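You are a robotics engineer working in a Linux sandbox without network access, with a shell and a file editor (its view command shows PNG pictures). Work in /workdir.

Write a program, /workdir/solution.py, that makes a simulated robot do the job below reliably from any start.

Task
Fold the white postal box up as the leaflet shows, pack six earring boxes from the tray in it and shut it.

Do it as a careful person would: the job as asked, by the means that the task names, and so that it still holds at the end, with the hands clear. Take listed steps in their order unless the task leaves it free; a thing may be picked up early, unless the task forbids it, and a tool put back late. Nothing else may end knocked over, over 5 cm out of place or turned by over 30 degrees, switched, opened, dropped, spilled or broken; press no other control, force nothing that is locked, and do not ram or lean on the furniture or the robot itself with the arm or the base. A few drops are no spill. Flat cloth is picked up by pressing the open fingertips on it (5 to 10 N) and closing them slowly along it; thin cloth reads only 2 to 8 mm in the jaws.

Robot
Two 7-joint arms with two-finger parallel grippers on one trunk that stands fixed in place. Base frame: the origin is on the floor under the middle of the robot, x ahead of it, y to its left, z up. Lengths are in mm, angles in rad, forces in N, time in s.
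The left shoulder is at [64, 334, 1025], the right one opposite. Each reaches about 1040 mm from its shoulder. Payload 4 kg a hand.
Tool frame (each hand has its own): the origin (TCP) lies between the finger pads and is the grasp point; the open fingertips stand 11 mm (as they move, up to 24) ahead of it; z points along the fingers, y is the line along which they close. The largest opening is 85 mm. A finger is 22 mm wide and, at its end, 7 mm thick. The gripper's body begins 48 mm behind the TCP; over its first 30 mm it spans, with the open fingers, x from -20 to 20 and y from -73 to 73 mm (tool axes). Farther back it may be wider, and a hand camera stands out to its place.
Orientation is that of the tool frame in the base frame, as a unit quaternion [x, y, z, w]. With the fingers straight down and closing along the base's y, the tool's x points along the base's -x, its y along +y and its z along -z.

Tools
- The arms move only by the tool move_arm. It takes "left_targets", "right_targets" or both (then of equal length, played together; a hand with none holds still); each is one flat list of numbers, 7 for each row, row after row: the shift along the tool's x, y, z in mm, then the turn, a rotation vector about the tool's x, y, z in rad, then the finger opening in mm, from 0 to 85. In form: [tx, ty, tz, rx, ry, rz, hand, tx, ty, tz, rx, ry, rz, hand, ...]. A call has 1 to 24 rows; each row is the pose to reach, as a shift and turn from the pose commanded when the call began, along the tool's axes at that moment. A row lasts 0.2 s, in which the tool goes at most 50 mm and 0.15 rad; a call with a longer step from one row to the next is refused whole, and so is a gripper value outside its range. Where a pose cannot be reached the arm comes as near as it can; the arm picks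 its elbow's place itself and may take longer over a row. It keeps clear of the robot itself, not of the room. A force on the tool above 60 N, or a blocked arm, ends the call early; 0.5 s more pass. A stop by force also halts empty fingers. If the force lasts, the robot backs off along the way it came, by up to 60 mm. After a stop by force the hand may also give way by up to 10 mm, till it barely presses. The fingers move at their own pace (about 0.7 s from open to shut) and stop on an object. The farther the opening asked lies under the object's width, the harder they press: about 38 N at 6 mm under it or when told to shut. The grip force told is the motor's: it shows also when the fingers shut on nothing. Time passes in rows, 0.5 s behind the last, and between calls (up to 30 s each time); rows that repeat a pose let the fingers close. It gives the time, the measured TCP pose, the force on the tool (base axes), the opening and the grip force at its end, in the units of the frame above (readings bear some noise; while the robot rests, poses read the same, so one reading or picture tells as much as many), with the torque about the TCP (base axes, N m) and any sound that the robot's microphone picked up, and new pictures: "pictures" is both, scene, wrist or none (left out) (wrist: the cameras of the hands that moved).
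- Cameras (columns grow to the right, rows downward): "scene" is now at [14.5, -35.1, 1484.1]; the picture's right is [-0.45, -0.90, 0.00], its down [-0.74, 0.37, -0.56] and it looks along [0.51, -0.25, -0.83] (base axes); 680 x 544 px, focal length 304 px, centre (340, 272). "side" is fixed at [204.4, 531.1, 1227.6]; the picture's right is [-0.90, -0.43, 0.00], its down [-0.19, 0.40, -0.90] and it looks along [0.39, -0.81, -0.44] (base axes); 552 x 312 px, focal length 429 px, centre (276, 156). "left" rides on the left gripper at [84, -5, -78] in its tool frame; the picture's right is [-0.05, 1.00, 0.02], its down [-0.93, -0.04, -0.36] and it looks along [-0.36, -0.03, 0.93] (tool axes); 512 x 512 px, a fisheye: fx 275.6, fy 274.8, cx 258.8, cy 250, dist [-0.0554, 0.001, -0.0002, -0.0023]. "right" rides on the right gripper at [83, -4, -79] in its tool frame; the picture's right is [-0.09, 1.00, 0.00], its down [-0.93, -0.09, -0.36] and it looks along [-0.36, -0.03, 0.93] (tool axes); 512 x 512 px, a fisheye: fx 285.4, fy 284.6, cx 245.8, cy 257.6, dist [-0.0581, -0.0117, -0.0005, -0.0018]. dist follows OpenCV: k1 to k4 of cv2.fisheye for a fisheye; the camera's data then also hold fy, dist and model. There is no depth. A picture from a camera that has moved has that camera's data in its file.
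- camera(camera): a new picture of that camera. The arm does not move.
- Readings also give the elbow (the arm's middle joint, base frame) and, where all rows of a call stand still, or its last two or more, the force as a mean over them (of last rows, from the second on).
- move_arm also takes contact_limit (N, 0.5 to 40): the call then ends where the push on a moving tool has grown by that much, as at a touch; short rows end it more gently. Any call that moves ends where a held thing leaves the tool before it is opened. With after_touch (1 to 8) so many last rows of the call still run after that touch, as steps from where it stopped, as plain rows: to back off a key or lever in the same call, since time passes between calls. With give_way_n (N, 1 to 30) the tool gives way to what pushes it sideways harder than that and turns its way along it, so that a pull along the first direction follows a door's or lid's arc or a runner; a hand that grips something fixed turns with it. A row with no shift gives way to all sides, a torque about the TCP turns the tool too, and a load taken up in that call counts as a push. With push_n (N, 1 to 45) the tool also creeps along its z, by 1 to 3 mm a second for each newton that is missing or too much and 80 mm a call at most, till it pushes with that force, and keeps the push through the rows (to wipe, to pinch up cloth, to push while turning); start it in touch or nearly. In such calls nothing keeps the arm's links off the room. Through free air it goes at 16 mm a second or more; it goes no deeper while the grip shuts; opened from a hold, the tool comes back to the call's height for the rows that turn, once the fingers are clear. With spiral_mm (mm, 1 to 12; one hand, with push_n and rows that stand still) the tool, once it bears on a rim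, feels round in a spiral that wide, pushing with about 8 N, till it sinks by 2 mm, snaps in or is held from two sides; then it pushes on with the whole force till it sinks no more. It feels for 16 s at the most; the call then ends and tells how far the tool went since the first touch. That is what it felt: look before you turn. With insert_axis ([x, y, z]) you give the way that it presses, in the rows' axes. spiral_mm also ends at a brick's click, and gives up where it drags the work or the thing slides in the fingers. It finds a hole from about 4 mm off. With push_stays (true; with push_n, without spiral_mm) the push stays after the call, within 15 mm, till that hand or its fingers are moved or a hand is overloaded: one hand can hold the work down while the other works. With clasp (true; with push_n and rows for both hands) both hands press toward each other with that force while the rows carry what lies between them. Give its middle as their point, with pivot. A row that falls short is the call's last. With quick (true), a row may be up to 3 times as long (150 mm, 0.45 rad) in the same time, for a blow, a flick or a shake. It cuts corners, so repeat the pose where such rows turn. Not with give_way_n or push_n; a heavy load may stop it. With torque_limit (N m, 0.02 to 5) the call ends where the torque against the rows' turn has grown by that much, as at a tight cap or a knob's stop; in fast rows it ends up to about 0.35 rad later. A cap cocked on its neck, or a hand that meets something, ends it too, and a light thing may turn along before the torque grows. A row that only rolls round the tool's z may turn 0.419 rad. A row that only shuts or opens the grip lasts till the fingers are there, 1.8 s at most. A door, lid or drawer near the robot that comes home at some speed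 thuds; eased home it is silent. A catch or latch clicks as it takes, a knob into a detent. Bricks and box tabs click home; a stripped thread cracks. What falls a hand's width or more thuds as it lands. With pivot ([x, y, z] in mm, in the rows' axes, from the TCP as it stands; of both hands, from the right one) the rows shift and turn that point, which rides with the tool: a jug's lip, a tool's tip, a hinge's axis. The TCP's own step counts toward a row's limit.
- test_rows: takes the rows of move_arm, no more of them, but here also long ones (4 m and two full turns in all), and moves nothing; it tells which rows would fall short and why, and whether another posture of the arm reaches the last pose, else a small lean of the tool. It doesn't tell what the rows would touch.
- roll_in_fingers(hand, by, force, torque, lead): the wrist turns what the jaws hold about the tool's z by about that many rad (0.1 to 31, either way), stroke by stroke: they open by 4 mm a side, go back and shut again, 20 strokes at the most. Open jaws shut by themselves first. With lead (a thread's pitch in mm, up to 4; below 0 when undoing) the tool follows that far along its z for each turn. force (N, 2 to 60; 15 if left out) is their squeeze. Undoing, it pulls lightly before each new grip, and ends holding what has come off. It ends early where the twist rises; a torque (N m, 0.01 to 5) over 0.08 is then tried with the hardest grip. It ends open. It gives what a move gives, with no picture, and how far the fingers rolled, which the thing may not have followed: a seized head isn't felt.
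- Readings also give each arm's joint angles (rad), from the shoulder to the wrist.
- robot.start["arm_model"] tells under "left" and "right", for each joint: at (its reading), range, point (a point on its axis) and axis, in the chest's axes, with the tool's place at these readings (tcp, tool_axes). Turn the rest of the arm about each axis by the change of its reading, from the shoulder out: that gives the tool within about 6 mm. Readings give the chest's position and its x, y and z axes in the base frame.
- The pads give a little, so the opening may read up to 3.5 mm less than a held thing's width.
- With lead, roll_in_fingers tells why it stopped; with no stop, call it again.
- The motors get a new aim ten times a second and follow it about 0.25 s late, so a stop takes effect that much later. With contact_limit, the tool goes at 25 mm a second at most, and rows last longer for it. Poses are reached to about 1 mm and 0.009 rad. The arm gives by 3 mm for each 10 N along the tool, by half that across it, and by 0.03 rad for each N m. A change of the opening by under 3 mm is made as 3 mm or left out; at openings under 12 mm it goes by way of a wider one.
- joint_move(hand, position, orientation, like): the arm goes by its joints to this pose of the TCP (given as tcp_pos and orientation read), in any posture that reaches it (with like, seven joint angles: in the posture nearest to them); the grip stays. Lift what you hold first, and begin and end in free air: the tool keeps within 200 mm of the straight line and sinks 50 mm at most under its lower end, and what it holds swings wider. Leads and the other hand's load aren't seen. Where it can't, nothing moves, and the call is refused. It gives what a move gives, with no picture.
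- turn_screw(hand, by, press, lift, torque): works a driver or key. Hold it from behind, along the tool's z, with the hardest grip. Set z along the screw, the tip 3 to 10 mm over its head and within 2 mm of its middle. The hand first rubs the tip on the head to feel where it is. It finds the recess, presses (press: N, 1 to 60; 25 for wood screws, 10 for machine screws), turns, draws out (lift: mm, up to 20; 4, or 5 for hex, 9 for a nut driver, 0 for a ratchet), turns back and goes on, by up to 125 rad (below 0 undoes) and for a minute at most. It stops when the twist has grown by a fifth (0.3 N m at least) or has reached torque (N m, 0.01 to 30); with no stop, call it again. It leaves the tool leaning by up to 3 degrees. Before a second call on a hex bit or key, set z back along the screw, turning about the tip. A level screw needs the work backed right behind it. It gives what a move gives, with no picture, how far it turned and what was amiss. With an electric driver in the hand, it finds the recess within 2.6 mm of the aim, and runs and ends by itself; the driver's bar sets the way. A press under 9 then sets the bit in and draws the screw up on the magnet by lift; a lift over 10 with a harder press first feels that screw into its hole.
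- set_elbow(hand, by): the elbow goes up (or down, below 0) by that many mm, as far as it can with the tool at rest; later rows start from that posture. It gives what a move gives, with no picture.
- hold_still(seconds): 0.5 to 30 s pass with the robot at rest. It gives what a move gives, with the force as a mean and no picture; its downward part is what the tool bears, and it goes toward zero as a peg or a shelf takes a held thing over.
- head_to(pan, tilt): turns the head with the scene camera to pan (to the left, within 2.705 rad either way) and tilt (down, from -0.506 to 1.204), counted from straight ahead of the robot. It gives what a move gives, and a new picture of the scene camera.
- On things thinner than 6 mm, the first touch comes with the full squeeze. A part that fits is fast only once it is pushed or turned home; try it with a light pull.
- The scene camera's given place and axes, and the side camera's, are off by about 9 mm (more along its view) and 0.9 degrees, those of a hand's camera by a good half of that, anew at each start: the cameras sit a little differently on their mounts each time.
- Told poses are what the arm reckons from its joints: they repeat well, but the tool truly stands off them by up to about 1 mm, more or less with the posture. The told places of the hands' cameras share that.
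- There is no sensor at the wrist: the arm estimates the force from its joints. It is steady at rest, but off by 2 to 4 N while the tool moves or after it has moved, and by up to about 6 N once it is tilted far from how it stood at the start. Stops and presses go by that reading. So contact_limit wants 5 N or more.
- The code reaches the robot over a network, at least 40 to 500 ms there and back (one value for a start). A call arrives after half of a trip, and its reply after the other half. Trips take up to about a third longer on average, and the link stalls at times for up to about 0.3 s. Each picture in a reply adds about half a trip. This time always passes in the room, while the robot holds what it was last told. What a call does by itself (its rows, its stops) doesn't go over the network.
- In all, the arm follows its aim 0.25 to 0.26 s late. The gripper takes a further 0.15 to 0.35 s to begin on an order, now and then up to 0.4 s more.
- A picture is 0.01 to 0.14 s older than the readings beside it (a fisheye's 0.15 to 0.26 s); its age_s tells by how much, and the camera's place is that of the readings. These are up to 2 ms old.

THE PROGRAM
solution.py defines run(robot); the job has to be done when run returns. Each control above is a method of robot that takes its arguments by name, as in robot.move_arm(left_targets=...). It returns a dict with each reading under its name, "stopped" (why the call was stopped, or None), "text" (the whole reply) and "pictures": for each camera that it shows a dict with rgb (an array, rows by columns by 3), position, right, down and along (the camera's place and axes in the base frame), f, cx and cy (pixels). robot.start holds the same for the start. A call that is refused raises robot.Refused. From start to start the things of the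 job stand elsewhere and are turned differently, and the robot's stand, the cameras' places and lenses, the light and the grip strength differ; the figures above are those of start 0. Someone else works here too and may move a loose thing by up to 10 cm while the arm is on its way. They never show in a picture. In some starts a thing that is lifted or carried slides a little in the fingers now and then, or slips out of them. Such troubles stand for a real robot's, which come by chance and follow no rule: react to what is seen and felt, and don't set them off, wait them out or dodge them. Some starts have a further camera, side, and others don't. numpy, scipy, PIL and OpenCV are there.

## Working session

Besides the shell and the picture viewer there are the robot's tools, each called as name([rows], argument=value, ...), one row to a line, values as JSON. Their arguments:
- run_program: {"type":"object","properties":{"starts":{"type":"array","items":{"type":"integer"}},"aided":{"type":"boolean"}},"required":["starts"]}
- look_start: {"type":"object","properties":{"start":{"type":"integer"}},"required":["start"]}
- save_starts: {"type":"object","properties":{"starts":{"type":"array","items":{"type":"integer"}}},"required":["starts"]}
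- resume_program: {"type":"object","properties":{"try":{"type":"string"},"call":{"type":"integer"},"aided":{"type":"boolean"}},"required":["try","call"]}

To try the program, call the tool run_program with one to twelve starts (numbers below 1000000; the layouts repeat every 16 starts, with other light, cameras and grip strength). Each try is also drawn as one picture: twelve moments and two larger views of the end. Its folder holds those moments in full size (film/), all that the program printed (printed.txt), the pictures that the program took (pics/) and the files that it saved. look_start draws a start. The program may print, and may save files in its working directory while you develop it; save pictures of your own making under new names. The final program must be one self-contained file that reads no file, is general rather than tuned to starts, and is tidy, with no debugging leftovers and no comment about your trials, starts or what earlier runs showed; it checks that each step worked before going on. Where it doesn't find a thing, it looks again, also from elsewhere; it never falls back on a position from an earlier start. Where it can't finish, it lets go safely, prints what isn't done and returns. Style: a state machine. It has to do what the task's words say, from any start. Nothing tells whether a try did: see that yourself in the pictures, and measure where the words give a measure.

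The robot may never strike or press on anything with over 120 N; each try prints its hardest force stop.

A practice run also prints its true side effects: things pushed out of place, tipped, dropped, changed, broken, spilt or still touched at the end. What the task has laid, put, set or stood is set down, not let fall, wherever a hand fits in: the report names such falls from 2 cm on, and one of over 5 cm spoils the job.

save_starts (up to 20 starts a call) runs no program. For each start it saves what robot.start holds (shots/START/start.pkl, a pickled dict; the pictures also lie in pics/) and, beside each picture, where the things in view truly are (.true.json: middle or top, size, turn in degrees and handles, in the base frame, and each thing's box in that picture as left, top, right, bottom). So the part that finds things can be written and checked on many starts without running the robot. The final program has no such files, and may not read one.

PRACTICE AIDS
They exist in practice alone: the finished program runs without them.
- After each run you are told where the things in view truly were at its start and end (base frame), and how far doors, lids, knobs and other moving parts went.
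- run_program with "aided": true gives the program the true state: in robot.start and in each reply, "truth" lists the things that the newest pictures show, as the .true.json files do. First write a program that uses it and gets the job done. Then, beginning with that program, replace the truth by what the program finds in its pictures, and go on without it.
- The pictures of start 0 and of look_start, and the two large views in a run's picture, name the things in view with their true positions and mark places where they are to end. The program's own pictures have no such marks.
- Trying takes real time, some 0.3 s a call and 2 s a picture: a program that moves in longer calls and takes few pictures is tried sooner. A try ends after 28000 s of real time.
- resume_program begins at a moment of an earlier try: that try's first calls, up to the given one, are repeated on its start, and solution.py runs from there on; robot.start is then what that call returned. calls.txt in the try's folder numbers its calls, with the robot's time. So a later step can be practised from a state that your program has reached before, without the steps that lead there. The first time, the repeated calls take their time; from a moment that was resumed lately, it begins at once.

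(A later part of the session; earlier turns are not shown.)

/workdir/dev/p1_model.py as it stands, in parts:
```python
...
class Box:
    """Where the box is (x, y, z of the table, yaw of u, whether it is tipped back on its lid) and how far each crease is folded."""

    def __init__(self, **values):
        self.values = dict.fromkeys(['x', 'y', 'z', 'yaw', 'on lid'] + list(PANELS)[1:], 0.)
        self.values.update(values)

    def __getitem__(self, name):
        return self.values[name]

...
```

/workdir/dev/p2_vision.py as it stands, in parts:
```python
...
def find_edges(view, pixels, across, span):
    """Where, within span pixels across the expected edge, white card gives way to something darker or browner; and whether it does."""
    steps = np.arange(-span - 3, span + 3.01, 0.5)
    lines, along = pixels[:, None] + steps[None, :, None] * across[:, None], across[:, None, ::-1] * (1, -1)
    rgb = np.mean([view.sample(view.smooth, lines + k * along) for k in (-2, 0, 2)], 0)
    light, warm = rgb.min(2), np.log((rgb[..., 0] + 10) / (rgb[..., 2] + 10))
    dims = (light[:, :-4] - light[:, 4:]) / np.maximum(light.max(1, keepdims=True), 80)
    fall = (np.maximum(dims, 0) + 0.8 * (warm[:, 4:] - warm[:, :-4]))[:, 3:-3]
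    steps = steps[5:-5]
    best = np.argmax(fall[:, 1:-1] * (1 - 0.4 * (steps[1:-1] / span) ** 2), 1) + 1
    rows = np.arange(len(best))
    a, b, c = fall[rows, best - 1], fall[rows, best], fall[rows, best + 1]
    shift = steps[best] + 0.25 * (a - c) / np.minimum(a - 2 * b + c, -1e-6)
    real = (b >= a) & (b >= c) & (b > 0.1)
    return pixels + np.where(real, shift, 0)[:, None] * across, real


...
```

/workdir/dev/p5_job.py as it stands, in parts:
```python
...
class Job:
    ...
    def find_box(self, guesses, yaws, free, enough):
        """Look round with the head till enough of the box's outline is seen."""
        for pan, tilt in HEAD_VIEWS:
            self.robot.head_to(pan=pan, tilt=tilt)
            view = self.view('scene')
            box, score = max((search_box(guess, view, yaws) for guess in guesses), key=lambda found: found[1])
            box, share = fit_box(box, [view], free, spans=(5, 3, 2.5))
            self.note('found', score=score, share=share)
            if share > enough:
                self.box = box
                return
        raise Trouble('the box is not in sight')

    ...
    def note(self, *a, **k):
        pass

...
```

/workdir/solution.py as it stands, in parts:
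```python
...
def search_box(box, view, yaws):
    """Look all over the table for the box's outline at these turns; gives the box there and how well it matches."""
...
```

```bash
cd /workdir/dev && python3 - <<'E'
s=open('p5_job.py').read()
s=s.replace("box, score = max((search_box(guess, view, yaws)","box, _ = max((search_box(guess, view, yaws)").replace("self.note('found', score=score, share=share)","self.note('found', share=share)")
open('p5_job.py','w').write(s)
s=open('p1_model.py').read()
s=s.replace('''    """Where the box is (x, y, z of the table, yaw of u, whether it is tipped back on its lid) and how far each crease is folded."""''','''    """The box's place (x, y, z of the table, yaw of u), whether it is tipped back on its lid, and each crease's angle."""''')
open('p1_model.py','w').write(s)
s=open('p2_vision.py').read()
s=s.replace('''    """Where, within span pixels across the expected edge, white card gives way to something darker or browner; and whether it does."""''','''    """Where and whether, within span pixels of the expected edge, white card gives way to something darker or browner."""''')
open('p2_vision.py','w').write(s)
E
./build.py --final && cd .. && awk 'length>130' solution.py | wc -l; cp solution.py dev/final_v1.txt
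```

```text
0
```

run_program(starts=[300,301,302,303,304,305,306,307,308,309,310,311])

```text
start 300: the program ran to its end; ended at 1106 s after 566 calls; force stops 0; side effects: none; picture: runs/078_start300/film.png
truly, at the start (base frame, mm): white postal box middle [526.0, -14.0, 751.0], turned 19.0 degrees; earring box middle [522.0, -250.0, 762.0], turned -159.0 degrees; white postal box inside top [526.0, -12.0, 753.0], turned 19.0 degrees; earring box middle [611.0, -219.0, 762.0], turned 90.0 degrees; earring box middle [601.0, -306.0, 762.0], turned -92.0 degrees; earring box middle [543.0, -316.0, 762.0], turned -19.0 degrees; earring box middle [460.0, -258.0, 762.0], turned -140.0 degrees; earring box middle [471.0, -337.0, 762.0], turned 160.0 degrees; white postal box back wall middle [498.0, 69.0, 751.0], turned to -0.0 degrees (shut 90.0, open 0.0); white postal box right back ear middle [603.0, 103.0, 751.0], turned to 0.0 degrees (shut 90.0, open 0.0); tray middle [537.0, -281.0, 755.0], turned -80.0 degrees; white postal box right side middle [631.0, 21.0, 751.0], turned to 0.0 degrees (shut 90.0, open 0.0); white postal box lid middle [472.0, 147.0, 751.0], turned to -0.0 degrees (shut 90.0, open 0.0); white postal box right lid wing middle [566.0, 182.0, 751.0], turned to 0.0 degrees (shut 90.0, open 0.0); white postal box left back ear middle [394.0, 33.0, 751.0], turned to 0.0 degrees (shut 90.0, open 0.0); white postal box front wall middle [554.0, -97.0, 751.0], turned to -0.0 degrees (shut 90.0, open 0.0)
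truly, at the end (base frame, mm): white postal box middle [454.0, -28.0, 751.0], turned -3.0 degrees; earring box middle [404.0, 2.0, 761.0], turned 88.0 degrees; white postal box inside top [454.0, -26.0, 753.0], turned -3.0 degrees; earring box middle [505.0, -2.0, 761.0], turned 177.0 degrees; earring box middle [403.0, -42.0, 761.0], turned -93.0 degrees; earring box middle [503.0, -49.0, 761.0], turned -93.0 degrees; earring box middle [453.0, -52.0, 761.0], turned -93.0 degrees; earring box middle [456.0, 3.0, 761.0], turned 87.0 degrees; white postal box lid middle [455.0, -21.0, 788.0], turned to 93.0 degrees (shut 90.0, open 0.0); white postal box wall top middle [451.0, -94.0, 788.0], turned to 88.3 degrees (shut 90.0, open 0.0); white postal box back wall middle [458.0, 42.0, 770.0], turned to 87.3 degrees (shut 90.0, open 0.0); white postal box right lid wing middle [540.0, -27.0, 774.0], turned to 94.6 degrees (shut 90.0, open 0.0); white postal box lid flap middle [452.0, -86.0, 773.0], turned to 86.3 degrees (shut 90.0, open 0.0); white postal box right back ear middle [528.0, 32.0, 770.0], turned to 97.2 degrees (shut 90.0, open 0.0); white postal box inner wall middle [451.0, -90.0, 770.0], turned to 90.6 degrees (shut 90.0, open 0.0); white postal box left lid wing middle [369.0, -20.0, 774.0], turned to 95.7 degrees (shut 90.0, open 0.0)
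truly, parts that move: white postal box back wall turns from 90 (shut) to 0 (open) degrees: -0 at the start, -0.1 to 91.2 on the way, 87.3 at the end; white postal box right back ear turns from 90 (shut) to 0 (open) degrees: 0 at the start, -30.3 to 163.4 on the way, 97.2 at the end; white postal box right side turns from 90 (shut) to 0 (open) degrees: 0 at the start, 0 to 146.9 on the way, 88.7 at the end; white postal box lid turns from 90 (shut) to 0 (open) degrees: -0 at the start, -0.1 to 93 on the way, 93 at the end; white postal box right lid wing turns from 90 (shut) to 0 (open) degrees: 0 at the start, 0 to 158.7 on the way, 94.6 at the end; white postal box left back ear turns from 90 (shut) to 0 (open) degrees: 0 at the start, -69 to 169.6 on the way, 100.9 at the end; white postal box front wall turns from 90 (shut) to 0 (open) degrees: -0 at the start, -0 to 91.7 on the way, 89.1 at the end; white postal box lid flap turns from 90 (shut) to 0 (open) degrees: 0 at the start, 0 to 102.8 on the way, 86.3 at the end
The box is folded, packed with six earring boxes and shut.

start 301: the program ran to its end; ended at 1236 s after 594 calls; force stops 0; side effects: none; picture: runs/078_start301/film.png
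truly, at the start (base frame, mm): white postal box middle [483.0, -16.0, 747.0], turned -7.0 degrees; earring box middle [680.0, -316.0, 757.0], turned -23.0 degrees; white postal box inside top [483.0, -14.0, 748.0], turned -7.0 degrees; earring box middle [532.0, -260.0, 757.0], turned -170.0 degrees; earring box middle [638.0, -377.0, 757.0], turned 102.0 degrees; earring box middle [525.0, -316.0, 757.0], turned -83.0 degrees; earring box middle [619.0, -286.0, 757.0], turned 42.0 degrees; earring box middle [572.0, -352.0, 757.0], turned -32.0 degrees; tray middle [590.0, -321.0, 751.0], turned 61.0 degrees; white postal box left side middle [374.0, -2.0, 747.0], turned to 0.0 degrees (shut 90.0, open 0.0); white postal box left front ear middle [363.0, -90.0, 747.0], turned to 0.0 degrees (shut 90.0, open 0.0); white postal box left back ear middle [385.0, 84.0, 747.0], turned to 0.0 degrees (shut 90.0, open 0.0); white postal box front wall middle [472.0, -103.0, 747.0], turned to -0.0 degrees (shut 90.0, open 0.0); white postal box wall top middle [469.0, -125.0, 747.0], turned to -0.0 degrees (shut 90.0, open 0.0); white postal box inner wall middle [466.0, -146.0, 747.0], turned to 0.0 degrees (shut 90.0, open 0.0); white postal box back wall middle [494.0, 71.0, 747.0], turned to -0.0 degrees (shut 90.0, open 0.0)
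truly, at the end (base frame, mm): white postal box middle [449.0, -56.0, 747.0], turned -1.0 degrees; earring box middle [398.0, -26.0, 756.0], turned -91.0 degrees; white postal box inside top [449.0, -55.0, 748.0], turned -1.0 degrees; earring box middle [499.0, -30.0, 756.0], turned 178.0 degrees; earring box middle [397.0, -72.0, 756.0], turned -91.0 degrees; earring box middle [498.0, -75.0, 756.0], turned -1.0 degrees; earring box middle [449.0, -82.0, 756.0], turned 180.0 degrees; earring box middle [449.0, -25.0, 756.0], turned -1.0 degrees; white postal box lid middle [449.0, -50.0, 783.0], turned to 93.7 degrees (shut 90.0, open 0.0); white postal box wall top middle [448.0, -123.0, 784.0], turned to 87.9 degrees (shut 90.0, open 0.0); white postal box lid flap middle [448.0, -114.0, 768.0], turned to 85.6 degrees (shut 90.0, open 0.0); white postal box inner wall middle [448.0, -119.0, 766.0], turned to 91.0 degrees (shut 90.0, open 0.0); white postal box front wall middle [448.0, -126.0, 766.0], turned to 89.1 degrees (shut 90.0, open 0.0); white postal box right lid wing middle [535.0, -53.0, 769.0], turned to 94.4 degrees (shut 90.0, open 0.0); white postal box back wall middle [450.0, 14.0, 766.0], turned to 87.1 degrees (shut 90.0, open 0.0); white postal box right side middle [541.0, -58.0, 766.0], turned to 89.0 degrees (shut 90.0, open 0.0)
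truly, parts that move: white postal box left side turns from 90 (shut) to 0 (open) degrees: 0 at the start, 0 to 157.1 on the way, 89.9 at the end; white postal box left front ear turns from 90 (shut) to 0 (open) degrees: 0 at the start, -68.3 to 164.4 on the way, 89.5 at the end; white postal box left back ear turns from 90 (shut) to 0 (open) degrees: 0 at the start, -68.2 to 167.6 on the way, 99.3 at the end; white postal box front wall turns from 90 (shut) to 0 (open) degrees: -0 at the start, -0 to 91.6 on the way, 89.1 at the end; white postal box wall top turns from 90 (shut) to 0 (open) degrees: -0 at the start, -0 to 98.5 on the way, 87.9 at the end; white postal box inner wall turns from 90 (shut) to 0 (open) degrees: 0 at the start, 0 to 109.2 on the way, 91 at the end; white postal box back wall turns from 90 (shut) to 0 (open) degrees: -0 at the start, -0 to 91.1 on the way, 87.1 at the end; white postal box left lid wing turns from 90 (shut) to 0 (open) degrees: 0 at the start, 0 to 161.9 on the way, 96.7 at the end
pick_case: the earring box is not between the fingers
The box is folded, packed with six earring boxes and shut.

start 302: the program ran to its end; ended at 1091 s after 578 calls; force stops 0; side effects: none; picture: runs/078_start302/film.png
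truly, at the start (base frame, mm): white postal box middle [431.0, 70.0, 749.0], turned -57.0 degrees; earring box middle [553.0, -133.0, 759.0], turned -147.0 degrees; white postal box inside top [432.0, 71.0, 750.0], turned -57.0 degrees; earring box middle [458.0, -270.0, 759.0], turned 30.0 degrees; earring box middle [585.0, -209.0, 759.0], turned 160.0 degrees; earring box middle [518.0, -235.0, 759.0], turned -124.0 degrees; earring box middle [494.0, -180.0, 759.0], turned -149.0 degrees; earring box middle [435.0, -201.0, 759.0], turned 177.0 degrees; white postal box back wall middle [505.0, 117.0, 749.0], turned to -0.0 degrees (shut 90.0, open 0.0); white postal box lid middle [574.0, 162.0, 749.0], turned to -0.0 degrees (shut 90.0, open 0.0); white postal box right back ear middle [563.0, 24.0, 749.0], turned to 0.0 degrees (shut 90.0, open 0.0); white postal box right lid wing middle [631.0, 78.0, 749.0], turned to 0.0 degrees (shut 90.0, open 0.0); white postal box left back ear middle [445.0, 209.0, 749.0], turned to 0.0 degrees (shut 90.0, open 0.0); white postal box left lid wing middle [522.0, 248.0, 749.0], turned to 0.0 degrees (shut 90.0, open 0.0); white postal box lid flap middle [640.0, 204.0, 749.0], turned to 0.0 degrees (shut 90.0, open 0.0); white postal box right side middle [490.0, -23.0, 749.0], turned to 0.0 degrees (shut 90.0, open 0.0)
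truly, at the end (base frame, mm): white postal box middle [444.0, -13.0, 749.0], turned -1.0 degrees; earring box middle [394.0, 17.0, 758.0], turned 89.0 degrees; white postal box inside top [444.0, -12.0, 750.0], turned -1.0 degrees; earring box middle [495.0, 14.0, 758.0], turned 178.0 degrees; earring box middle [393.0, -29.0, 758.0], turned 179.0 degrees; earring box middle [494.0, -32.0, 758.0], turned -2.0 degrees; earring box middle [443.0, -38.0, 758.0], turned -91.0 degrees; earring box middle [443.0, 20.0, 758.0], turned 179.0 degrees; white postal box lid middle [444.0, -6.0, 786.0], turned to 93.2 degrees (shut 90.0, open 0.0); white postal box wall top middle [442.0, -79.0, 786.0], turned to 87.5 degrees (shut 90.0, open 0.0); white postal box lid flap middle [442.0, -71.0, 772.0], turned to 85.7 degrees (shut 90.0, open 0.0); white postal box back wall middle [445.0, 57.0, 767.0], turned to 86.4 degrees (shut 90.0, open 0.0); white postal box left lid wing middle [358.0, -7.0, 772.0], turned to 96.6 degrees (shut 90.0, open 0.0); white postal box inner wall middle [442.0, -75.0, 768.0], turned to 91.4 degrees (shut 90.0, open 0.0); white postal box front wall middle [442.0, -83.0, 767.0], turned to 89.1 degrees (shut 90.0, open 0.0); white postal box right lid wing middle [529.0, -10.0, 772.0], turned to 95.9 degrees (shut 90.0, open 0.0)
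truly, parts that move: white postal box back wall turns from 90 (shut) to 0 (open) degrees: -0 at the start, -0.2 to 91.1 on the way, 86.4 at the end; white postal box lid turns from 90 (shut) to 0 (open) degrees: -0 at the start, -0 to 93.2 on the way, 93.2 at the end; white postal box right back ear turns from 90 (shut) to 0 (open) degrees: 0 at the start, -35.1 to 165 on the way, 97.4 at the end; white postal box right lid wing turns from 90 (shut) to 0 (open) degrees: 0 at the start, 0 to 160.7 on the way, 95.9 at the end; white postal box left back ear turns from 90 (shut) to 0 (open) degrees: 0 at the start, -70.8 to 167.8 on the way, 99.8 at the end; white postal box left lid wing turns from 90 (shut) to 0 (open) degrees: 0 at the start, 0 to 161.8 on the way, 96.6 at the end; white postal box lid flap turns from 90 (shut) to 0 (open) degrees: 0 at the start, 0 to 102 on the way, 85.7 at the end; white postal box right side turns from 90 (shut) to 0 (open) degrees: 0 at the start, 0 to 148 on the way, 88.9 at the end
The box is folded, packed with six earring boxes and shut.

start 303: the program ran to its end; ended at 1172 s after 569 calls; force stops 0; side effects: none; picture: runs/078_start303/film.png
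truly, at the start (base frame, mm): white postal box middle [435.0, 22.0, 749.0], turned -40.0 degrees; earring box middle [477.0, -218.0, 760.0], turned 115.0 degrees; white postal box inside top [436.0, 23.0, 751.0], turned -40.0 degrees; earring box middle [611.0, -289.0, 760.0], turned 38.0 degrees; earring box middle [532.0, -298.0, 760.0], turned 164.0 degrees; earring box middle [467.0, -283.0, 760.0], turned -119.0 degrees; earring box middle [546.0, -224.0, 760.0], turned -74.0 degrees; earring box middle [608.0, -222.0, 760.0], turned -31.0 degrees; tray middle [541.0, -250.0, 753.0], turned -93.0 degrees; white postal box right back ear middle [575.0, 19.0, 749.0], turned to 0.0 degrees (shut 90.0, open 0.0); white postal box back wall middle [491.0, 90.0, 749.0], turned to -0.0 degrees (shut 90.0, open 0.0); white postal box right lid wing middle [623.0, 91.0, 749.0], turned to 0.0 degrees (shut 90.0, open 0.0); white postal box right side middle [520.0, -48.0, 749.0], turned to 0.0 degrees (shut 90.0, open 0.0); white postal box lid middle [543.0, 153.0, 749.0], turned to -0.0 degrees (shut 90.0, open 0.0); hand wheel middle [544.0, 284.0, 805.0], turned 89.0 degrees; white postal box lid flap middle [593.0, 214.0, 749.0], turned to 0.0 degrees (shut 90.0, open 0.0)
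truly, at the end (base frame, mm): white postal box middle [450.0, -48.0, 749.0], turned 0.0 degrees; earring box middle [398.0, -19.0, 759.0], turned 91.0 degrees; white postal box inside top [450.0, -46.0, 751.0], turned 0.0 degrees; earring box middle [499.0, -19.0, 759.0], turned -89.0 degrees; earring box middle [400.0, -65.0, 759.0], turned -90.0 degrees; earring box middle [501.0, -64.0, 759.0], turned 1.0 degrees; earring box middle [449.0, -72.0, 759.0], turned -88.0 degrees; earring box middle [451.0, -15.0, 759.0], turned -89.0 degrees; white postal box lid middle [450.0, -41.0, 786.0], turned to 93.4 degrees (shut 90.0, open 0.0); white postal box wall top middle [451.0, -114.0, 786.0], turned to 90.8 degrees (shut 90.0, open 0.0); white postal box lid flap middle [451.0, -106.0, 772.0], turned to 85.6 degrees (shut 90.0, open 0.0); white postal box inner wall middle [451.0, -110.0, 768.0], turned to 88.1 degrees (shut 90.0, open 0.0); white postal box front wall middle [451.0, -118.0, 768.0], turned to 89.2 degrees (shut 90.0, open 0.0); white postal box left lid wing middle [365.0, -44.0, 773.0], turned to 97.0 degrees (shut 90.0, open 0.0); white postal box left front ear middle [382.0, -115.0, 768.0], turned to 89.5 degrees (shut 90.0, open 0.0); white postal box left side middle [359.0, -49.0, 768.0], turned to 90.3 degrees (shut 90.0, open 0.0)
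truly, parts that move: white postal box right back ear turns from 90 (shut) to 0 (open) degrees: 0 at the start, -52.8 to 166.8 on the way, 98.3 at the end; white postal box back wall turns from 90 (shut) to 0 (open) degrees: -0 at the start, -0.2 to 91.2 on the way, 89.9 at the end; white postal box right lid wing turns from 90 (shut) to 0 (open) degrees: 0 at the start, 0 to 160.1 on the way, 95.6 at the end; white postal box right side turns from 90 (shut) to 0 (open) degrees: 0 at the start, 0 to 152.6 on the way, 90.2 at the end; white postal box lid turns from 90 (shut) to 0 (open) degrees: -0 at the start, -0 to 93.4 on the way, 93.4 at the end; white postal box lid flap turns from 90 (shut) to 0 (open) degrees: 0 at the start, 0 to 102.6 on the way, 85.6 at the end; white postal box left lid wing turns from 90 (shut) to 0 (open) degrees: 0 at the start, 0 to 162.4 on the way, 97 at the end; white postal box left back ear turns from 90 (shut) to 0 (open) degrees: 0 at the start, -69.3 to 168.8 on the way, 100.5 at the end
The box is folded, packed with six earring boxes and shut.

start 304: the program ran to its end; ended at 1089 s after 585 calls; force stops 0; side effects: none; picture: runs/078_start304/film.png
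truly, at the start (base frame, mm): white postal box middle [481.0, -141.0, 745.0], turned -109.0 degrees; earring box middle [419.0, -414.0, 756.0], turned 16.0 degrees; white postal box inside top [483.0, -142.0, 747.0], turned -109.0 degrees; earring box middle [565.0, -411.0, 756.0], turned -109.0 degrees; earring box middle [429.0, -353.0, 756.0], turned -92.0 degrees; earring box middle [496.0, -415.0, 756.0], turned -169.0 degrees; earring box middle [501.0, -353.0, 756.0], turned 38.0 degrees; earring box middle [574.0, -339.0, 756.0], turned 87.0 degrees; white postal box front wall middle [398.0, -113.0, 745.0], turned to -0.0 degrees (shut 90.0, open 0.0); white postal box left front ear middle [433.0, -8.0, 745.0], turned to 0.0 degrees (shut 90.0, open 0.0); white postal box left side middle [517.0, -37.0, 745.0], turned to 0.0 degrees (shut 90.0, open 0.0); white postal box wall top middle [378.0, -106.0, 745.0], turned to -0.0 degrees (shut 90.0, open 0.0); white postal box inner wall middle [357.0, -99.0, 745.0], turned to 0.0 degrees (shut 90.0, open 0.0); tray middle [501.0, -389.0, 749.0], turned -90.0 degrees; white postal box back wall middle [564.0, -169.0, 745.0], turned to -0.0 degrees (shut 90.0, open 0.0); white postal box left back ear middle [599.0, -65.0, 745.0], turned to 0.0 degrees (shut 90.0, open 0.0)
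truly, at the end (base frame, mm): white postal box middle [454.0, -129.0, 745.0], turned 0.0 degrees; earring box middle [403.0, -101.0, 755.0], turned 1.0 degrees; white postal box inside top [454.0, -127.0, 747.0], turned 0.0 degrees; earring box middle [503.0, -99.0, 755.0], turned -180.0 degrees; earring box middle [403.0, -146.0, 755.0], turned -90.0 degrees; earring box middle [503.0, -146.0, 755.0], turned -90.0 degrees; earring box middle [454.0, -154.0, 755.0], turned -88.0 degrees; earring box middle [453.0, -98.0, 755.0], turned -179.0 degrees; white postal box lid middle [454.0, -122.0, 782.0], turned to 93.5 degrees (shut 90.0, open 0.0); white postal box wall top middle [454.0, -195.0, 782.0], turned to 89.8 degrees (shut 90.0, open 0.0); white postal box back wall middle [454.0, -59.0, 764.0], turned to 86.6 degrees (shut 90.0, open 0.0); white postal box lid flap middle [454.0, -187.0, 768.0], turned to 85.6 degrees (shut 90.0, open 0.0); white postal box right lid wing middle [540.0, -124.0, 768.0], turned to 94.5 degrees (shut 90.0, open 0.0); white postal box left lid wing middle [368.0, -125.0, 768.0], turned to 94.8 degrees (shut 90.0, open 0.0); white postal box right back ear middle [524.0, -64.0, 764.0], turned to 93.9 degrees (shut 90.0, open 0.0); white postal box left back ear middle [383.0, -65.0, 763.0], turned to 94.4 degrees (shut 90.0, open 0.0)
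truly, parts that move: white postal box front wall turns from 90 (shut) to 0 (open) degrees: -0 at the start, -0 to 91.6 on the way, 89.1 at the end; white postal box left front ear turns from 90 (shut) to 0 (open) degrees: 0 at the start, -58.7 to 158.5 on the way, 89.5 at the end; white postal box left side turns from 90 (shut) to 0 (open) degrees: 0 at the start, 0 to 154.2 on the way, 90.1 at the end; white postal box wall top turns from 90 (shut) to 0 (open) degrees: -0 at the start, -0 to 98.5 on the way, 89.8 at the end; white postal box inner wall turns from 90 (shut) to 0 (open) degrees: 0 at the start, 0 to 109.1 on the way, 89.1 at the end; white postal box back wall turns from 90 (shut) to 0 (open) degrees: -0 at the start, -0.1 to 91.2 on the way, 86.6 at the end; white postal box left back ear turns from 90 (shut) to 0 (open) degrees: 0 at the start, -58.7 to 170.9 on the way, 94.4 at the end; white postal box right side turns from 90 (shut) to 0 (open) degrees: 0 at the start, 0 to 146.3 on the way, 89.6 at the end
The box is folded, packed with six earring boxes and shut.

start 305: the program ran to its end; ended at 1080 s after 586 calls; force stops 0; side effects: none; picture: runs/078_start305/film.png
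truly, at the start (base frame, mm): white postal box middle [412.0, -138.0, 739.0], turned -90.0 degrees; earring box middle [409.0, -324.0, 749.0], turned -1.0 degrees; white postal box inside top [414.0, -138.0, 740.0], turned -90.0 degrees; earring box middle [477.0, -338.0, 749.0], turned 33.0 degrees; earring box middle [410.0, -404.0, 749.0], turned 84.0 degrees; earring box middle [473.0, -401.0, 749.0], turned -71.0 degrees; earring box middle [570.0, -402.0, 749.0], turned -66.0 degrees; earring box middle [556.0, -318.0, 749.0], turned 87.0 degrees; white postal box left side middle [412.0, -28.0, 739.0], turned to 0.0 degrees (shut 90.0, open 0.0); white postal box left front ear middle [323.0, -29.0, 739.0], turned to 0.0 degrees (shut 90.0, open 0.0); white postal box front wall middle [325.0, -139.0, 739.0], turned to -0.0 degrees (shut 90.0, open 0.0); white postal box left back ear middle [499.0, -28.0, 739.0], turned to 0.0 degrees (shut 90.0, open 0.0); white postal box wall top middle [303.0, -139.0, 739.0], turned to -0.0 degrees (shut 90.0, open 0.0); white postal box inner wall middle [281.0, -139.0, 739.0], turned to 0.0 degrees (shut 90.0, open 0.0); white postal box back wall middle [500.0, -138.0, 739.0], turned to -0.0 degrees (shut 90.0, open 0.0); white postal box left lid wing middle [585.0, -37.0, 739.0], turned to 0.0 degrees (shut 90.0, open 0.0)
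truly, at the end (base frame, mm): white postal box middle [453.0, -100.0, 739.0], turned 0.0 degrees; earring box middle [401.0, -72.0, 748.0], turned 0.0 degrees; white postal box inside top [453.0, -98.0, 740.0], turned 0.0 degrees; earring box middle [501.0, -70.0, 748.0], turned -90.0 degrees; earring box middle [402.0, -118.0, 748.0], turned 91.0 degrees; earring box middle [502.0, -117.0, 748.0], turned 0.0 degrees; earring box middle [453.0, -125.0, 748.0], turned 91.0 degrees; earring box middle [454.0, -69.0, 748.0], turned 1.0 degrees; white postal box lid middle [453.0, -93.0, 776.0], turned to 93.5 degrees (shut 90.0, open 0.0); white postal box wall top middle [453.0, -166.0, 776.0], turned to 88.6 degrees (shut 90.0, open 0.0); white postal box lid flap middle [453.0, -158.0, 762.0], turned to 85.5 degrees (shut 90.0, open 0.0); white postal box left lid wing middle [367.0, -96.0, 762.0], turned to 96.2 degrees (shut 90.0, open 0.0); white postal box inner wall middle [453.0, -162.0, 758.0], turned to 90.3 degrees (shut 90.0, open 0.0); white postal box front wall middle [453.0, -169.0, 757.0], turned to 89.1 degrees (shut 90.0, open 0.0); white postal box left front ear middle [385.0, -166.0, 757.0], turned to 89.5 degrees (shut 90.0, open 0.0); white postal box left side middle [361.0, -101.0, 757.0], turned to 90.2 degrees (shut 90.0, open 0.0)
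truly, parts that move: white postal box left side turns from 90 (shut) to 0 (open) degrees: 0 at the start, 0 to 157.4 on the way, 90.2 at the end; white postal box left front ear turns from 90 (shut) to 0 (open) degrees: 0 at the start, -69.2 to 157.6 on the way, 89.5 at the end; white postal box front wall turns from 90 (shut) to 0 (open) degrees: -0 at the start, -0 to 91.6 on the way, 89.1 at the end; white postal box left back ear turns from 90 (shut) to 0 (open) degrees: 0 at the start, -69.2 to 170.8 on the way, 101 at the end; white postal box wall top turns from 90 (shut) to 0 (open) degrees: -0 at the start, -0 to 98.5 on the way, 88.6 at the end; white postal box inner wall turns from 90 (shut) to 0 (open) degrees: 0 at the start, 0 to 109.1 on the way, 90.3 at the end; white postal box back wall turns from 90 (shut) to 0 (open) degrees: -0 at the start, -0.1 to 91.2 on the way, 88.9 at the end; white postal box left lid wing turns from 90 (shut) to 0 (open) degrees: 0 at the start, 0 to 161.2 on the way, 96.2 at the end
The box is folded, packed with six earring boxes and shut.

start 306: the program ran to its end; ended at 1184 s after 582 calls; force stops 0; side effects: none; picture: runs/078_start306/film.png
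truly, at the start (base frame, mm): white postal box middle [430.0, -87.0, 735.0], turned -81.0 degrees; earring box middle [473.0, -246.0, 745.0], turned 84.0 degrees; white postal box inside top [432.0, -87.0, 736.0], turned -81.0 degrees; earring box middle [468.0, -315.0, 745.0], turned 70.0 degrees; earring box middle [388.0, -338.0, 745.0], turned -76.0 degrees; earring box middle [535.0, -316.0, 745.0], turned -29.0 degrees; earring box middle [538.0, -250.0, 745.0], turned -132.0 degrees; earring box middle [403.0, -260.0, 745.0], turned 129.0 degrees; white postal box front wall middle [344.0, -101.0, 735.0], turned to 0.0 degrees (shut 90.0, open 0.0); white postal box left front ear middle [326.0, 7.0, 735.0], turned to -0.0 degrees (shut 90.0, open 0.0); white postal box wall top middle [322.0, -105.0, 735.0], turned to -0.0 degrees (shut 90.0, open 0.0); white postal box left side middle [413.0, 22.0, 735.0], turned to 0.0 degrees (shut 90.0, open 0.0); white postal box inner wall middle [301.0, -108.0, 735.0], turned to -0.0 degrees (shut 90.0, open 0.0); white postal box back wall middle [517.0, -73.0, 734.0], turned to -0.0 degrees (shut 90.0, open 0.0); white postal box left back ear middle [499.0, 35.0, 734.0], turned to 0.0 degrees (shut 90.0, open 0.0); white postal box right front ear middle [361.0, -210.0, 735.0], turned to -0.0 degrees (shut 90.0, open 0.0)
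truly, at the end (base frame, mm): white postal box middle [451.0, -51.0, 734.0], turned -1.0 degrees; earring box middle [400.0, -23.0, 744.0], turned 89.0 degrees; white postal box inside top [451.0, -49.0, 736.0], turned -1.0 degrees; earring box middle [500.0, -23.0, 744.0], turned 180.0 degrees; earring box middle [400.0, -70.0, 744.0], turned 90.0 degrees; earring box middle [500.0, -68.0, 744.0], turned 0.0 degrees; earring box middle [449.0, -76.0, 744.0], turned 0.0 degrees; earring box middle [450.0, -19.0, 744.0], turned -91.0 degrees; white postal box lid middle [451.0, -44.0, 771.0], turned to 93.7 degrees (shut 90.0, open 0.0); white postal box wall top middle [450.0, -117.0, 772.0], turned to 89.0 degrees (shut 90.0, open 0.0); white postal box lid flap middle [450.0, -109.0, 755.0], turned to 85.5 degrees (shut 90.0, open 0.0); white postal box inner wall middle [450.0, -113.0, 754.0], turned to 89.9 degrees (shut 90.0, open 0.0); white postal box left lid wing middle [366.0, -46.0, 757.0], turned to 96.9 degrees (shut 90.0, open 0.0); white postal box front wall middle [450.0, -120.0, 753.0], turned to 89.1 degrees (shut 90.0, open 0.0); white postal box back wall middle [452.0, 19.0, 753.0], turned to 87.1 degrees (shut 90.0, open 0.0); white postal box left side middle [359.0, -50.0, 753.0], turned to 89.9 degrees (shut 90.0, open 0.0)
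truly, parts that move: white postal box front wall turns from 90 (shut) to 0 (open) degrees: 0 at the start, 0 to 91.6 on the way, 89.1 at the end; white postal box left front ear turns from 90 (shut) to 0 (open) degrees: -0 at the start, -72 to 158.3 on the way, 89.4 at the end; white postal box wall top turns from 90 (shut) to 0 (open) degrees: -0 at the start, -0 to 98.5 on the way, 89 at the end; white postal box left side turns from 90 (shut) to 0 (open) degrees: 0 at the start, 0 to 158.3 on the way, 89.9 at the end; white postal box inner wall turns from 90 (shut) to 0 (open) degrees: -0 at the start, -0 to 108.9 on the way, 89.9 at the end; white postal box back wall turns from 90 (shut) to 0 (open) degrees: -0 at the start, -0.1 to 91.2 on the way, 87.1 at the end; white postal box left back ear turns from 90 (shut) to 0 (open) degrees: 0 at the start, -71.9 to 169.7 on the way, 100.8 at the end; white postal box right front ear turns from 90 (shut) to 0 (open) degrees: -0 at the start, -33.2 to 159.3 on the way, 89.4 at the end
The box is folded, packed with six earring boxes and shut.

start 307: the program ran to its end; ended at 1183 s after 562 calls; force stops 0; side effects: none; picture: runs/078_start307/film.png
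truly, at the start (base frame, mm): white postal box middle [513.0, 7.0, 738.0], turned 55.0 degrees; earring box middle [536.0, -227.0, 748.0], turned 33.0 degrees; white postal box inside top [512.0, 8.0, 739.0], turned 55.0 degrees; earring box middle [558.0, -303.0, 748.0], turned 161.0 degrees; earring box middle [475.0, -244.0, 748.0], turned 151.0 degrees; earring box middle [416.0, -245.0, 748.0], turned -91.0 degrees; earring box middle [418.0, -309.0, 748.0], turned 170.0 degrees; earring box middle [478.0, -329.0, 748.0], turned 105.0 degrees; white postal box left back ear middle [379.0, -34.0, 738.0], turned to 0.0 degrees (shut 90.0, open 0.0); white postal box left lid wing middle [314.0, 23.0, 738.0], turned to 0.0 degrees (shut 90.0, open 0.0); white postal box back wall middle [441.0, 57.0, 738.0], turned to -0.0 degrees (shut 90.0, open 0.0); white postal box lid middle [373.0, 104.0, 738.0], turned to -0.0 degrees (shut 90.0, open 0.0); white postal box left side middle [451.0, -84.0, 738.0], turned to 0.0 degrees (shut 90.0, open 0.0); tray middle [481.0, -280.0, 742.0], turned -80.0 degrees; white postal box lid flap middle [309.0, 148.0, 738.0], turned to 0.0 degrees (shut 90.0, open 0.0); white postal box right lid wing middle [429.0, 188.0, 738.0], turned to 0.0 degrees (shut 90.0, open 0.0)
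truly, at the end (base frame, mm): white postal box middle [455.0, -7.0, 738.0], turned 0.0 degrees; earring box middle [405.0, 20.0, 747.0], turned 90.0 degrees; white postal box inside top [455.0, -6.0, 739.0], turned 0.0 degrees; earring box middle [504.0, 20.0, 747.0], turned -1.0 degrees; earring box middle [404.0, -23.0, 747.0], turned -91.0 degrees; earring box middle [505.0, -25.0, 747.0], turned 89.0 degrees; earring box middle [455.0, -32.0, 747.0], turned -179.0 degrees; earring box middle [455.0, 24.0, 747.0], turned 180.0 degrees; white postal box wall top middle [455.0, -73.0, 775.0], turned to 90.2 degrees (shut 90.0, open 0.0); white postal box lid middle [455.0, 0.0, 774.0], turned to 94.9 degrees (shut 90.0, open 0.0); white postal box lid flap middle [455.0, -65.0, 758.0], turned to 84.1 degrees (shut 90.0, open 0.0); white postal box inner wall middle [455.0, -70.0, 757.0], turned to 88.7 degrees (shut 90.0, open 0.0); white postal box front wall middle [455.0, -77.0, 757.0], turned to 89.2 degrees (shut 90.0, open 0.0); white postal box left front ear middle [386.0, -73.0, 756.0], turned to 89.5 degrees (shut 90.0, open 0.0); white postal box left lid wing middle [370.0, -2.0, 760.0], turned to 97.4 degrees (shut 90.0, open 0.0); white postal box left side middle [364.0, -7.0, 757.0], turned to 90.4 degrees (shut 90.0, open 0.0)
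truly, parts that move: white postal box left back ear turns from 90 (shut) to 0 (open) degrees: 0 at the start, -68.4 to 169 on the way, 100 at the end; white postal box left lid wing turns from 90 (shut) to 0 (open) degrees: 0 at the start, 0 to 163.6 on the way, 97.4 at the end; white postal box back wall turns from 90 (shut) to 0 (open) degrees: -0 at the start, -0.2 to 91.1 on the way, 86.3 at the end; white postal box lid turns from 90 (shut) to 0 (open) degrees: -0 at the start, -0 to 94.9 on the way, 94.9 at the end; white postal box left side turns from 90 (shut) to 0 (open) degrees: 0 at the start, 0 to 157.2 on the way, 90.4 at the end; white postal box lid flap turns from 90 (shut) to 0 (open) degrees: 0 at the start, 0 to 96.3 on the way, 84.1 at the end; white postal box right lid wing turns from 90 (shut) to 0 (open) degrees: 0 at the start, 0 to 158.9 on the way, 94.8 at the end; white postal box right back ear turns from 90 (shut) to 0 (open) degrees: 0 at the start, -53.9 to 166 on the way, 98.8 at the end
The box is folded, packed with six earring boxes and shut.

start 308: the program ran to its end; ended at 1129 s after 599 calls; force stops 0; side effects: none; picture: runs/078_start308/film.png
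truly, at the start (base frame, mm): white postal box middle [459.0, -122.0, 732.0], turned 128.0 degrees; earring box middle [534.0, -319.0, 742.0], turned -163.0 degrees; white postal box inside top [458.0, -123.0, 733.0], turned 128.0 degrees; earring box middle [407.0, -383.0, 742.0], turned -134.0 degrees; earring box middle [482.0, -428.0, 742.0], turned 63.0 degrees; earring box middle [543.0, -392.0, 742.0], turned 170.0 degrees; earring box middle [420.0, -447.0, 742.0], turned 91.0 degrees; earring box middle [472.0, -351.0, 742.0], turned -38.0 degrees; white postal box right side middle [391.0, -36.0, 732.0], turned to 0.0 degrees (shut 90.0, open 0.0); white postal box right front ear middle [460.0, 19.0, 732.0], turned to 0.0 degrees (shut 90.0, open 0.0); white postal box right back ear middle [323.0, -90.0, 732.0], turned to 0.0 degrees (shut 90.0, open 0.0); tray middle [476.0, -389.0, 736.0], turned -71.0 degrees; white postal box front wall middle [528.0, -68.0, 732.0], turned to -0.0 degrees (shut 90.0, open 0.0); white postal box back wall middle [391.0, -177.0, 732.0], turned to -0.0 degrees (shut 90.0, open 0.0); white postal box wall top middle [545.0, -54.0, 732.0], turned to -0.0 degrees (shut 90.0, open 0.0); white postal box right lid wing middle [262.0, -151.0, 732.0], turned to 0.0 degrees (shut 90.0, open 0.0)
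truly, at the end (base frame, mm): white postal box middle [453.0, -127.0, 732.0], turned 1.0 degrees; earring box middle [400.0, -99.0, 741.0], turned -179.0 degrees; white postal box inside top [453.0, -125.0, 733.0], turned 1.0 degrees; earring box middle [502.0, -99.0, 741.0], turned -90.0 degrees; earring box middle [404.0, -143.0, 741.0], turned 0.0 degrees; earring box middle [502.0, -143.0, 741.0], turned 91.0 degrees; earring box middle [453.0, -152.0, 741.0], turned -88.0 degrees; earring box middle [452.0, -95.0, 741.0], turned -89.0 degrees; white postal box lid middle [453.0, -120.0, 768.0], turned to 94.1 degrees (shut 90.0, open 0.0); white postal box wall top middle [453.0, -193.0, 769.0], turned to 88.9 degrees (shut 90.0, open 0.0); white postal box right lid wing middle [538.0, -121.0, 754.0], turned to 96.6 degrees (shut 90.0, open 0.0); white postal box lid flap middle [453.0, -185.0, 753.0], turned to 85.0 degrees (shut 90.0, open 0.0); white postal box back wall middle [452.0, -57.0, 750.0], turned to 86.6 degrees (shut 90.0, open 0.0); white postal box inner wall middle [453.0, -189.0, 751.0], turned to 90.0 degrees (shut 90.0, open 0.0); white postal box right side middle [544.0, -126.0, 750.0], turned to 91.1 degrees (shut 90.0, open 0.0); white postal box front wall middle [453.0, -196.0, 750.0], turned to 89.1 degrees (shut 90.0, open 0.0)
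truly, parts that move: white postal box right side turns from 90 (shut) to 0 (open) degrees: 0 at the start, 0 to 158 on the way, 91.1 at the end; white postal box right front ear turns from 90 (shut) to 0 (open) degrees: 0 at the start, -71.1 to 162.5 on the way, 89.5 at the end; white postal box right back ear turns from 90 (shut) to 0 (open) degrees: 0 at the start, -71 to 168.7 on the way, 100.2 at the end; white postal box front wall turns from 90 (shut) to 0 (open) degrees: -0 at the start, -0 to 91.7 on the way, 89.1 at the end; white postal box back wall turns from 90 (shut) to 0 (open) degrees: -0 at the start, -0.6 to 91.2 on the way, 86.6 at the end; white postal box wall top turns from 90 (shut) to 0 (open) degrees: -0 at the start, -0 to 98.6 on the way, 88.9 at the end; white postal box right lid wing turns from 90 (shut) to 0 (open) degrees: 0 at the start, 0 to 161.9 on the way, 96.6 at the end; white postal box left lid wing turns from 90 (shut) to 0 (open) degrees: 0 at the start, 0 to 161.2 on the way, 96.2 at the end
pick_case: the earring box has moved
The box is folded, packed with six earring boxes and shut.

start 309: the program ran to its end; ended at 1306 s after 617 calls; force stops 0; side effects: none; picture: runs/078_start309/film.png
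truly, at the start (base frame, mm): white postal box middle [524.0, -84.0, 734.0], turned -100.0 degrees; earring box middle [656.0, -356.0, 745.0], turned -78.0 degrees; white postal box inside top [526.0, -85.0, 736.0], turned -100.0 degrees; earring box middle [650.0, -285.0, 745.0], turned 166.0 degrees; earring box middle [580.0, -302.0, 745.0], turned -144.0 degrees; earring box middle [507.0, -340.0, 745.0], turned -140.0 degrees; earring box middle [583.0, -395.0, 745.0], turned 169.0 degrees; earring box middle [525.0, -401.0, 745.0], turned -113.0 degrees; white postal box inner wall middle [395.0, -62.0, 734.0], turned to 0.0 degrees (shut 90.0, open 0.0); white postal box wall top middle [416.0, -66.0, 734.0], turned to -0.0 degrees (shut 90.0, open 0.0); white postal box front wall middle [437.0, -70.0, 734.0], turned to -0.0 degrees (shut 90.0, open 0.0); white postal box left front ear middle [455.0, 39.0, 734.0], turned to 0.0 degrees (shut 90.0, open 0.0); white postal box right front ear middle [418.0, -178.0, 734.0], turned to 0.0 degrees (shut 90.0, open 0.0); spray bottle trigger middle [159.0, -696.0, 978.0], turned to -0.0 degrees (shut 0.0, open 20.0); white postal box left side middle [542.0, 24.0, 734.0], turned to 0.0 degrees (shut 90.0, open 0.0); white postal box right side middle [505.0, -193.0, 734.0], turned to 0.0 degrees (shut 90.0, open 0.0)
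truly, at the end (base frame, mm): white postal box middle [454.0, -78.0, 734.0], turned -1.0 degrees; earring box middle [404.0, -48.0, 744.0], turned 89.0 degrees; white postal box inside top [454.0, -76.0, 736.0], turned -1.0 degrees; earring box middle [504.0, -50.0, 744.0], turned 179.0 degrees; earring box middle [403.0, -94.0, 744.0], turned -180.0 degrees; earring box middle [504.0, -96.0, 744.0], turned 179.0 degrees; earring box middle [453.0, -101.0, 744.0], turned 0.0 degrees; earring box middle [454.0, -46.0, 744.0], turned -90.0 degrees; white postal box lid middle [454.0, -71.0, 771.0], turned to 93.5 degrees (shut 90.0, open 0.0); white postal box wall top middle [453.0, -144.0, 771.0], turned to 87.5 degrees (shut 90.0, open 0.0); white postal box left lid wing middle [368.0, -72.0, 757.0], turned to 95.0 degrees (shut 90.0, open 0.0); white postal box back wall middle [455.0, -8.0, 753.0], turned to 86.6 degrees (shut 90.0, open 0.0); white postal box lid flap middle [454.0, -136.0, 757.0], turned to 85.5 degrees (shut 90.0, open 0.0); white postal box left side middle [363.0, -77.0, 753.0], turned to 90.1 degrees (shut 90.0, open 0.0); white postal box left back ear middle [384.0, -13.0, 752.0], turned to 94.4 degrees (shut 90.0, open 0.0); white postal box inner wall middle [453.0, -140.0, 753.0], turned to 91.4 degrees (shut 90.0, open 0.0)
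truly, parts that move: white postal box inner wall turns from 90 (shut) to 0 (open) degrees: 0 at the start, 0 to 109 on the way, 91.4 at the end; white postal box wall top turns from 90 (shut) to 0 (open) degrees: -0 at the start, -0 to 98.6 on the way, 87.5 at the end; white postal box front wall turns from 90 (shut) to 0 (open) degrees: -0 at the start, -0 to 91.6 on the way, 89.1 at the end; white postal box left front ear turns from 90 (shut) to 0 (open) degrees: 0 at the start, -66.2 to 160.2 on the way, 89.5 at the end; white postal box right front ear turns from 90 (shut) to 0 (open) degrees: 0 at the start, -31.5 to 159 on the way, 89.4 at the end; spray bottle trigger turns from 0 (shut) to 20 (open) degrees: -0 at the start, -0 to -0 on the way, -0 at the end; white postal box left side turns from 90 (shut) to 0 (open) degrees: 0 at the start, 0 to 156.5 on the way, 90.1 at the end; white postal box right side turns from 90 (shut) to 0 (open) degrees: 0 at the start, 0 to 147.1 on the way, 88.7 at the end
pick_case: the fingers do not get beside the earring box
The box is folded, packed with six earring boxes and shut.

start 310: the program ran to its end; ended at 1222 s after 594 calls; force stops 0; side effects: none; picture: runs/078_start310/film.png
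truly, at the start (base frame, mm): white postal box middle [444.0, -15.0, 736.0], turned -102.0 degrees; earring box middle [650.0, -321.0, 747.0], turned -96.0 degrees; white postal box inside top [446.0, -16.0, 738.0], turned -102.0 degrees; earring box middle [577.0, -262.0, 747.0], turned -82.0 degrees; earring box middle [653.0, -251.0, 747.0], turned -142.0 degrees; earring box middle [497.0, -304.0, 747.0], turned 122.0 degrees; earring box middle [526.0, -367.0, 747.0], turned -119.0 degrees; earring box middle [594.0, -353.0, 747.0], turned 123.0 degrees; white postal box front wall middle [358.0, 3.0, 736.0], turned to -0.0 degrees (shut 90.0, open 0.0); white postal box wall top middle [337.0, 7.0, 736.0], turned to -0.0 degrees (shut 90.0, open 0.0); white postal box inner wall middle [316.0, 12.0, 736.0], turned to 0.0 degrees (shut 90.0, open 0.0); white postal box left front ear middle [380.0, 110.0, 736.0], turned to 0.0 degrees (shut 90.0, open 0.0); white postal box right front ear middle [335.0, -105.0, 736.0], turned to 0.0 degrees (shut 90.0, open 0.0); white postal box left side middle [467.0, 92.0, 736.0], turned to 0.0 degrees (shut 90.0, open 0.0); white postal box right side middle [422.0, -123.0, 736.0], turned to 0.0 degrees (shut 90.0, open 0.0); white postal box back wall middle [530.0, -33.0, 736.0], turned to -0.0 degrees (shut 90.0, open 0.0)
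truly, at the end (base frame, mm): white postal box middle [450.0, -98.0, 736.0], turned -1.0 degrees; earring box middle [399.0, -70.0, 746.0], turned -90.0 degrees; white postal box inside top [450.0, -96.0, 738.0], turned -1.0 degrees; earring box middle [500.0, -70.0, 746.0], turned -91.0 degrees; earring box middle [399.0, -114.0, 746.0], turned 89.0 degrees; earring box middle [499.0, -116.0, 746.0], turned 89.0 degrees; earring box middle [449.0, -121.0, 746.0], turned 90.0 degrees; earring box middle [449.0, -65.0, 746.0], turned 0.0 degrees; white postal box lid middle [450.0, -90.0, 773.0], turned to 93.4 degrees (shut 90.0, open 0.0); white postal box wall top middle [449.0, -164.0, 773.0], turned to 90.3 degrees (shut 90.0, open 0.0); white postal box left lid wing middle [364.0, -92.0, 760.0], turned to 95.8 degrees (shut 90.0, open 0.0); white postal box lid flap middle [449.0, -155.0, 759.0], turned to 85.7 degrees (shut 90.0, open 0.0); white postal box back wall middle [450.0, -27.0, 755.0], turned to 86.6 degrees (shut 90.0, open 0.0); white postal box inner wall middle [449.0, -160.0, 755.0], turned to 88.6 degrees (shut 90.0, open 0.0); white postal box left side middle [358.0, -97.0, 755.0], turned to 90.0 degrees (shut 90.0, open 0.0); white postal box front wall middle [449.0, -167.0, 755.0], turned to 89.2 degrees (shut 90.0, open 0.0)
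truly, parts that move: white postal box front wall turns from 90 (shut) to 0 (open) degrees: -0 at the start, -0 to 91.7 on the way, 89.2 at the end; white postal box wall top turns from 90 (shut) to 0 (open) degrees: -0 at the start, -0 to 98.6 on the way, 90.3 at the end; white postal box inner wall turns from 90 (shut) to 0 (open) degrees: 0 at the start, 0 to 107.6 on the way, 88.6 at the end; white postal box left front ear turns from 90 (shut) to 0 (open) degrees: 0 at the start, -67.6 to 160 on the way, 89.5 at the end; white postal box right front ear turns from 90 (shut) to 0 (open) degrees: 0 at the start, -70.5 to 162.6 on the way, 89.5 at the end; white postal box left side turns from 90 (shut) to 0 (open) degrees: 0 at the start, 0 to 156.9 on the way, 90 at the end; white postal box right side turns from 90 (shut) to 0 (open) degrees: 0 at the start, 0 to 157.8 on the way, 91 at the end; white postal box back wall turns from 90 (shut) to 0 (open) degrees: -0 at the start, -0.1 to 91.3 on the way, 86.6 at the end
check_lid: the box is not as expected
The box is folded, packed with six earring boxes and shut.

start 311: the program ran to its end; ended at 1263 s after 603 calls; force stops 0; side effects: none; picture: runs/078_start311/film.png
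truly, at the start (base frame, mm): white postal box middle [608.0, -100.0, 734.0], turned 5.0 degrees; earring box middle [533.0, -395.0, 744.0], turned 91.0 degrees; white postal box inside top [607.0, -98.0, 735.0], turned 5.0 degrees; earring box middle [530.0, -317.0, 744.0], turned -156.0 degrees; earring box middle [599.0, -316.0, 744.0], turned -173.0 degrees; earring box middle [590.0, -392.0, 744.0], turned 79.0 degrees; earring box middle [684.0, -392.0, 744.0], turned 172.0 degrees; earring box middle [656.0, -300.0, 744.0], turned 166.0 degrees; tray middle [604.0, -344.0, 738.0], turned 90.0 degrees; spray bottle trigger middle [210.0, -706.0, 978.0], turned to -0.0 degrees (shut 0.0, open 20.0); white postal box left lid wing middle [492.0, 63.0, 734.0], turned to 0.0 degrees (shut 90.0, open 0.0); white postal box lid middle [593.0, 70.0, 734.0], turned to -0.0 degrees (shut 90.0, open 0.0); white postal box back wall middle [600.0, -13.0, 734.0], turned to -0.0 degrees (shut 90.0, open 0.0); white postal box left back ear middle [491.0, -23.0, 734.0], turned to 0.0 degrees (shut 90.0, open 0.0); white postal box lid flap middle [586.0, 147.0, 734.0], turned to 0.0 degrees (shut 90.0, open 0.0); white postal box left side middle [498.0, -110.0, 734.0], turned to 0.0 degrees (shut 90.0, open 0.0)
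truly, at the end (base frame, mm): white postal box middle [541.0, -45.0, 734.0], turned -10.0 degrees; earring box middle [497.0, -8.0, 743.0], turned 169.0 degrees; white postal box inside top [541.0, -44.0, 735.0], turned -10.0 degrees; earring box middle [594.0, -26.0, 743.0], turned 79.0 degrees; earring box middle [489.0, -53.0, 743.0], turned 169.0 degrees; earring box middle [585.0, -72.0, 743.0], turned -10.0 degrees; earring box middle [535.0, -68.0, 743.0], turned 170.0 degrees; earring box middle [545.0, -13.0, 743.0], turned -100.0 degrees; white postal box lid middle [542.0, -39.0, 771.0], turned to 92.5 degrees (shut 90.0, open 0.0); white postal box wall top middle [529.0, -111.0, 771.0], turned to 86.0 degrees (shut 90.0, open 0.0); white postal box lid flap middle [531.0, -102.0, 758.0], turned to 86.5 degrees (shut 90.0, open 0.0); white postal box right lid wing middle [627.0, -57.0, 758.0], turned to 91.9 degrees (shut 90.0, open 0.0); white postal box inner wall middle [530.0, -107.0, 753.0], turned to 92.9 degrees (shut 90.0, open 0.0); white postal box front wall middle [529.0, -114.0, 753.0], turned to 89.1 degrees (shut 90.0, open 0.0); white postal box right side middle [631.0, -62.0, 753.0], turned to 88.6 degrees (shut 90.0, open 0.0); white postal box right front ear middle [597.0, -123.0, 753.0], turned to 89.4 degrees (shut 90.0, open 0.0)
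truly, parts that move: spray bottle trigger turns from 0 (shut) to 20 (open) degrees: -0 at the start, -0 to -0 on the way, -0 at the end; white postal box left lid wing turns from 90 (shut) to 0 (open) degrees: 0 at the start, 0 to 159.3 on the way, 95.1 at the end; white postal box lid turns from 90 (shut) to 0 (open) degrees: -0 at the start, -0 to 92.5 on the way, 92.5 at the end; white postal box back wall turns from 90 (shut) to 0 (open) degrees: -0 at the start, -0 to 91.3 on the way, 88.7 at the end; white postal box left back ear turns from 90 (shut) to 0 (open) degrees: 0 at the start, -57.4 to 172 on the way, 102.6 at the end; white postal box lid flap turns from 90 (shut) to 0 (open) degrees: 0 at the start, 0 to 102.5 on the way, 86.5 at the end; white postal box left side turns from 90 (shut) to 0 (open) degrees: 0 at the start, 0 to 153.8 on the way, 89.6 at the end; white postal box left front ear turns from 90 (shut) to 0 (open) degrees: 0 at the start, -57.4 to 160.9 on the way, 89.4 at the end
place_case: the box has moved
The box is folded, packed with six earring boxes and shut.
```

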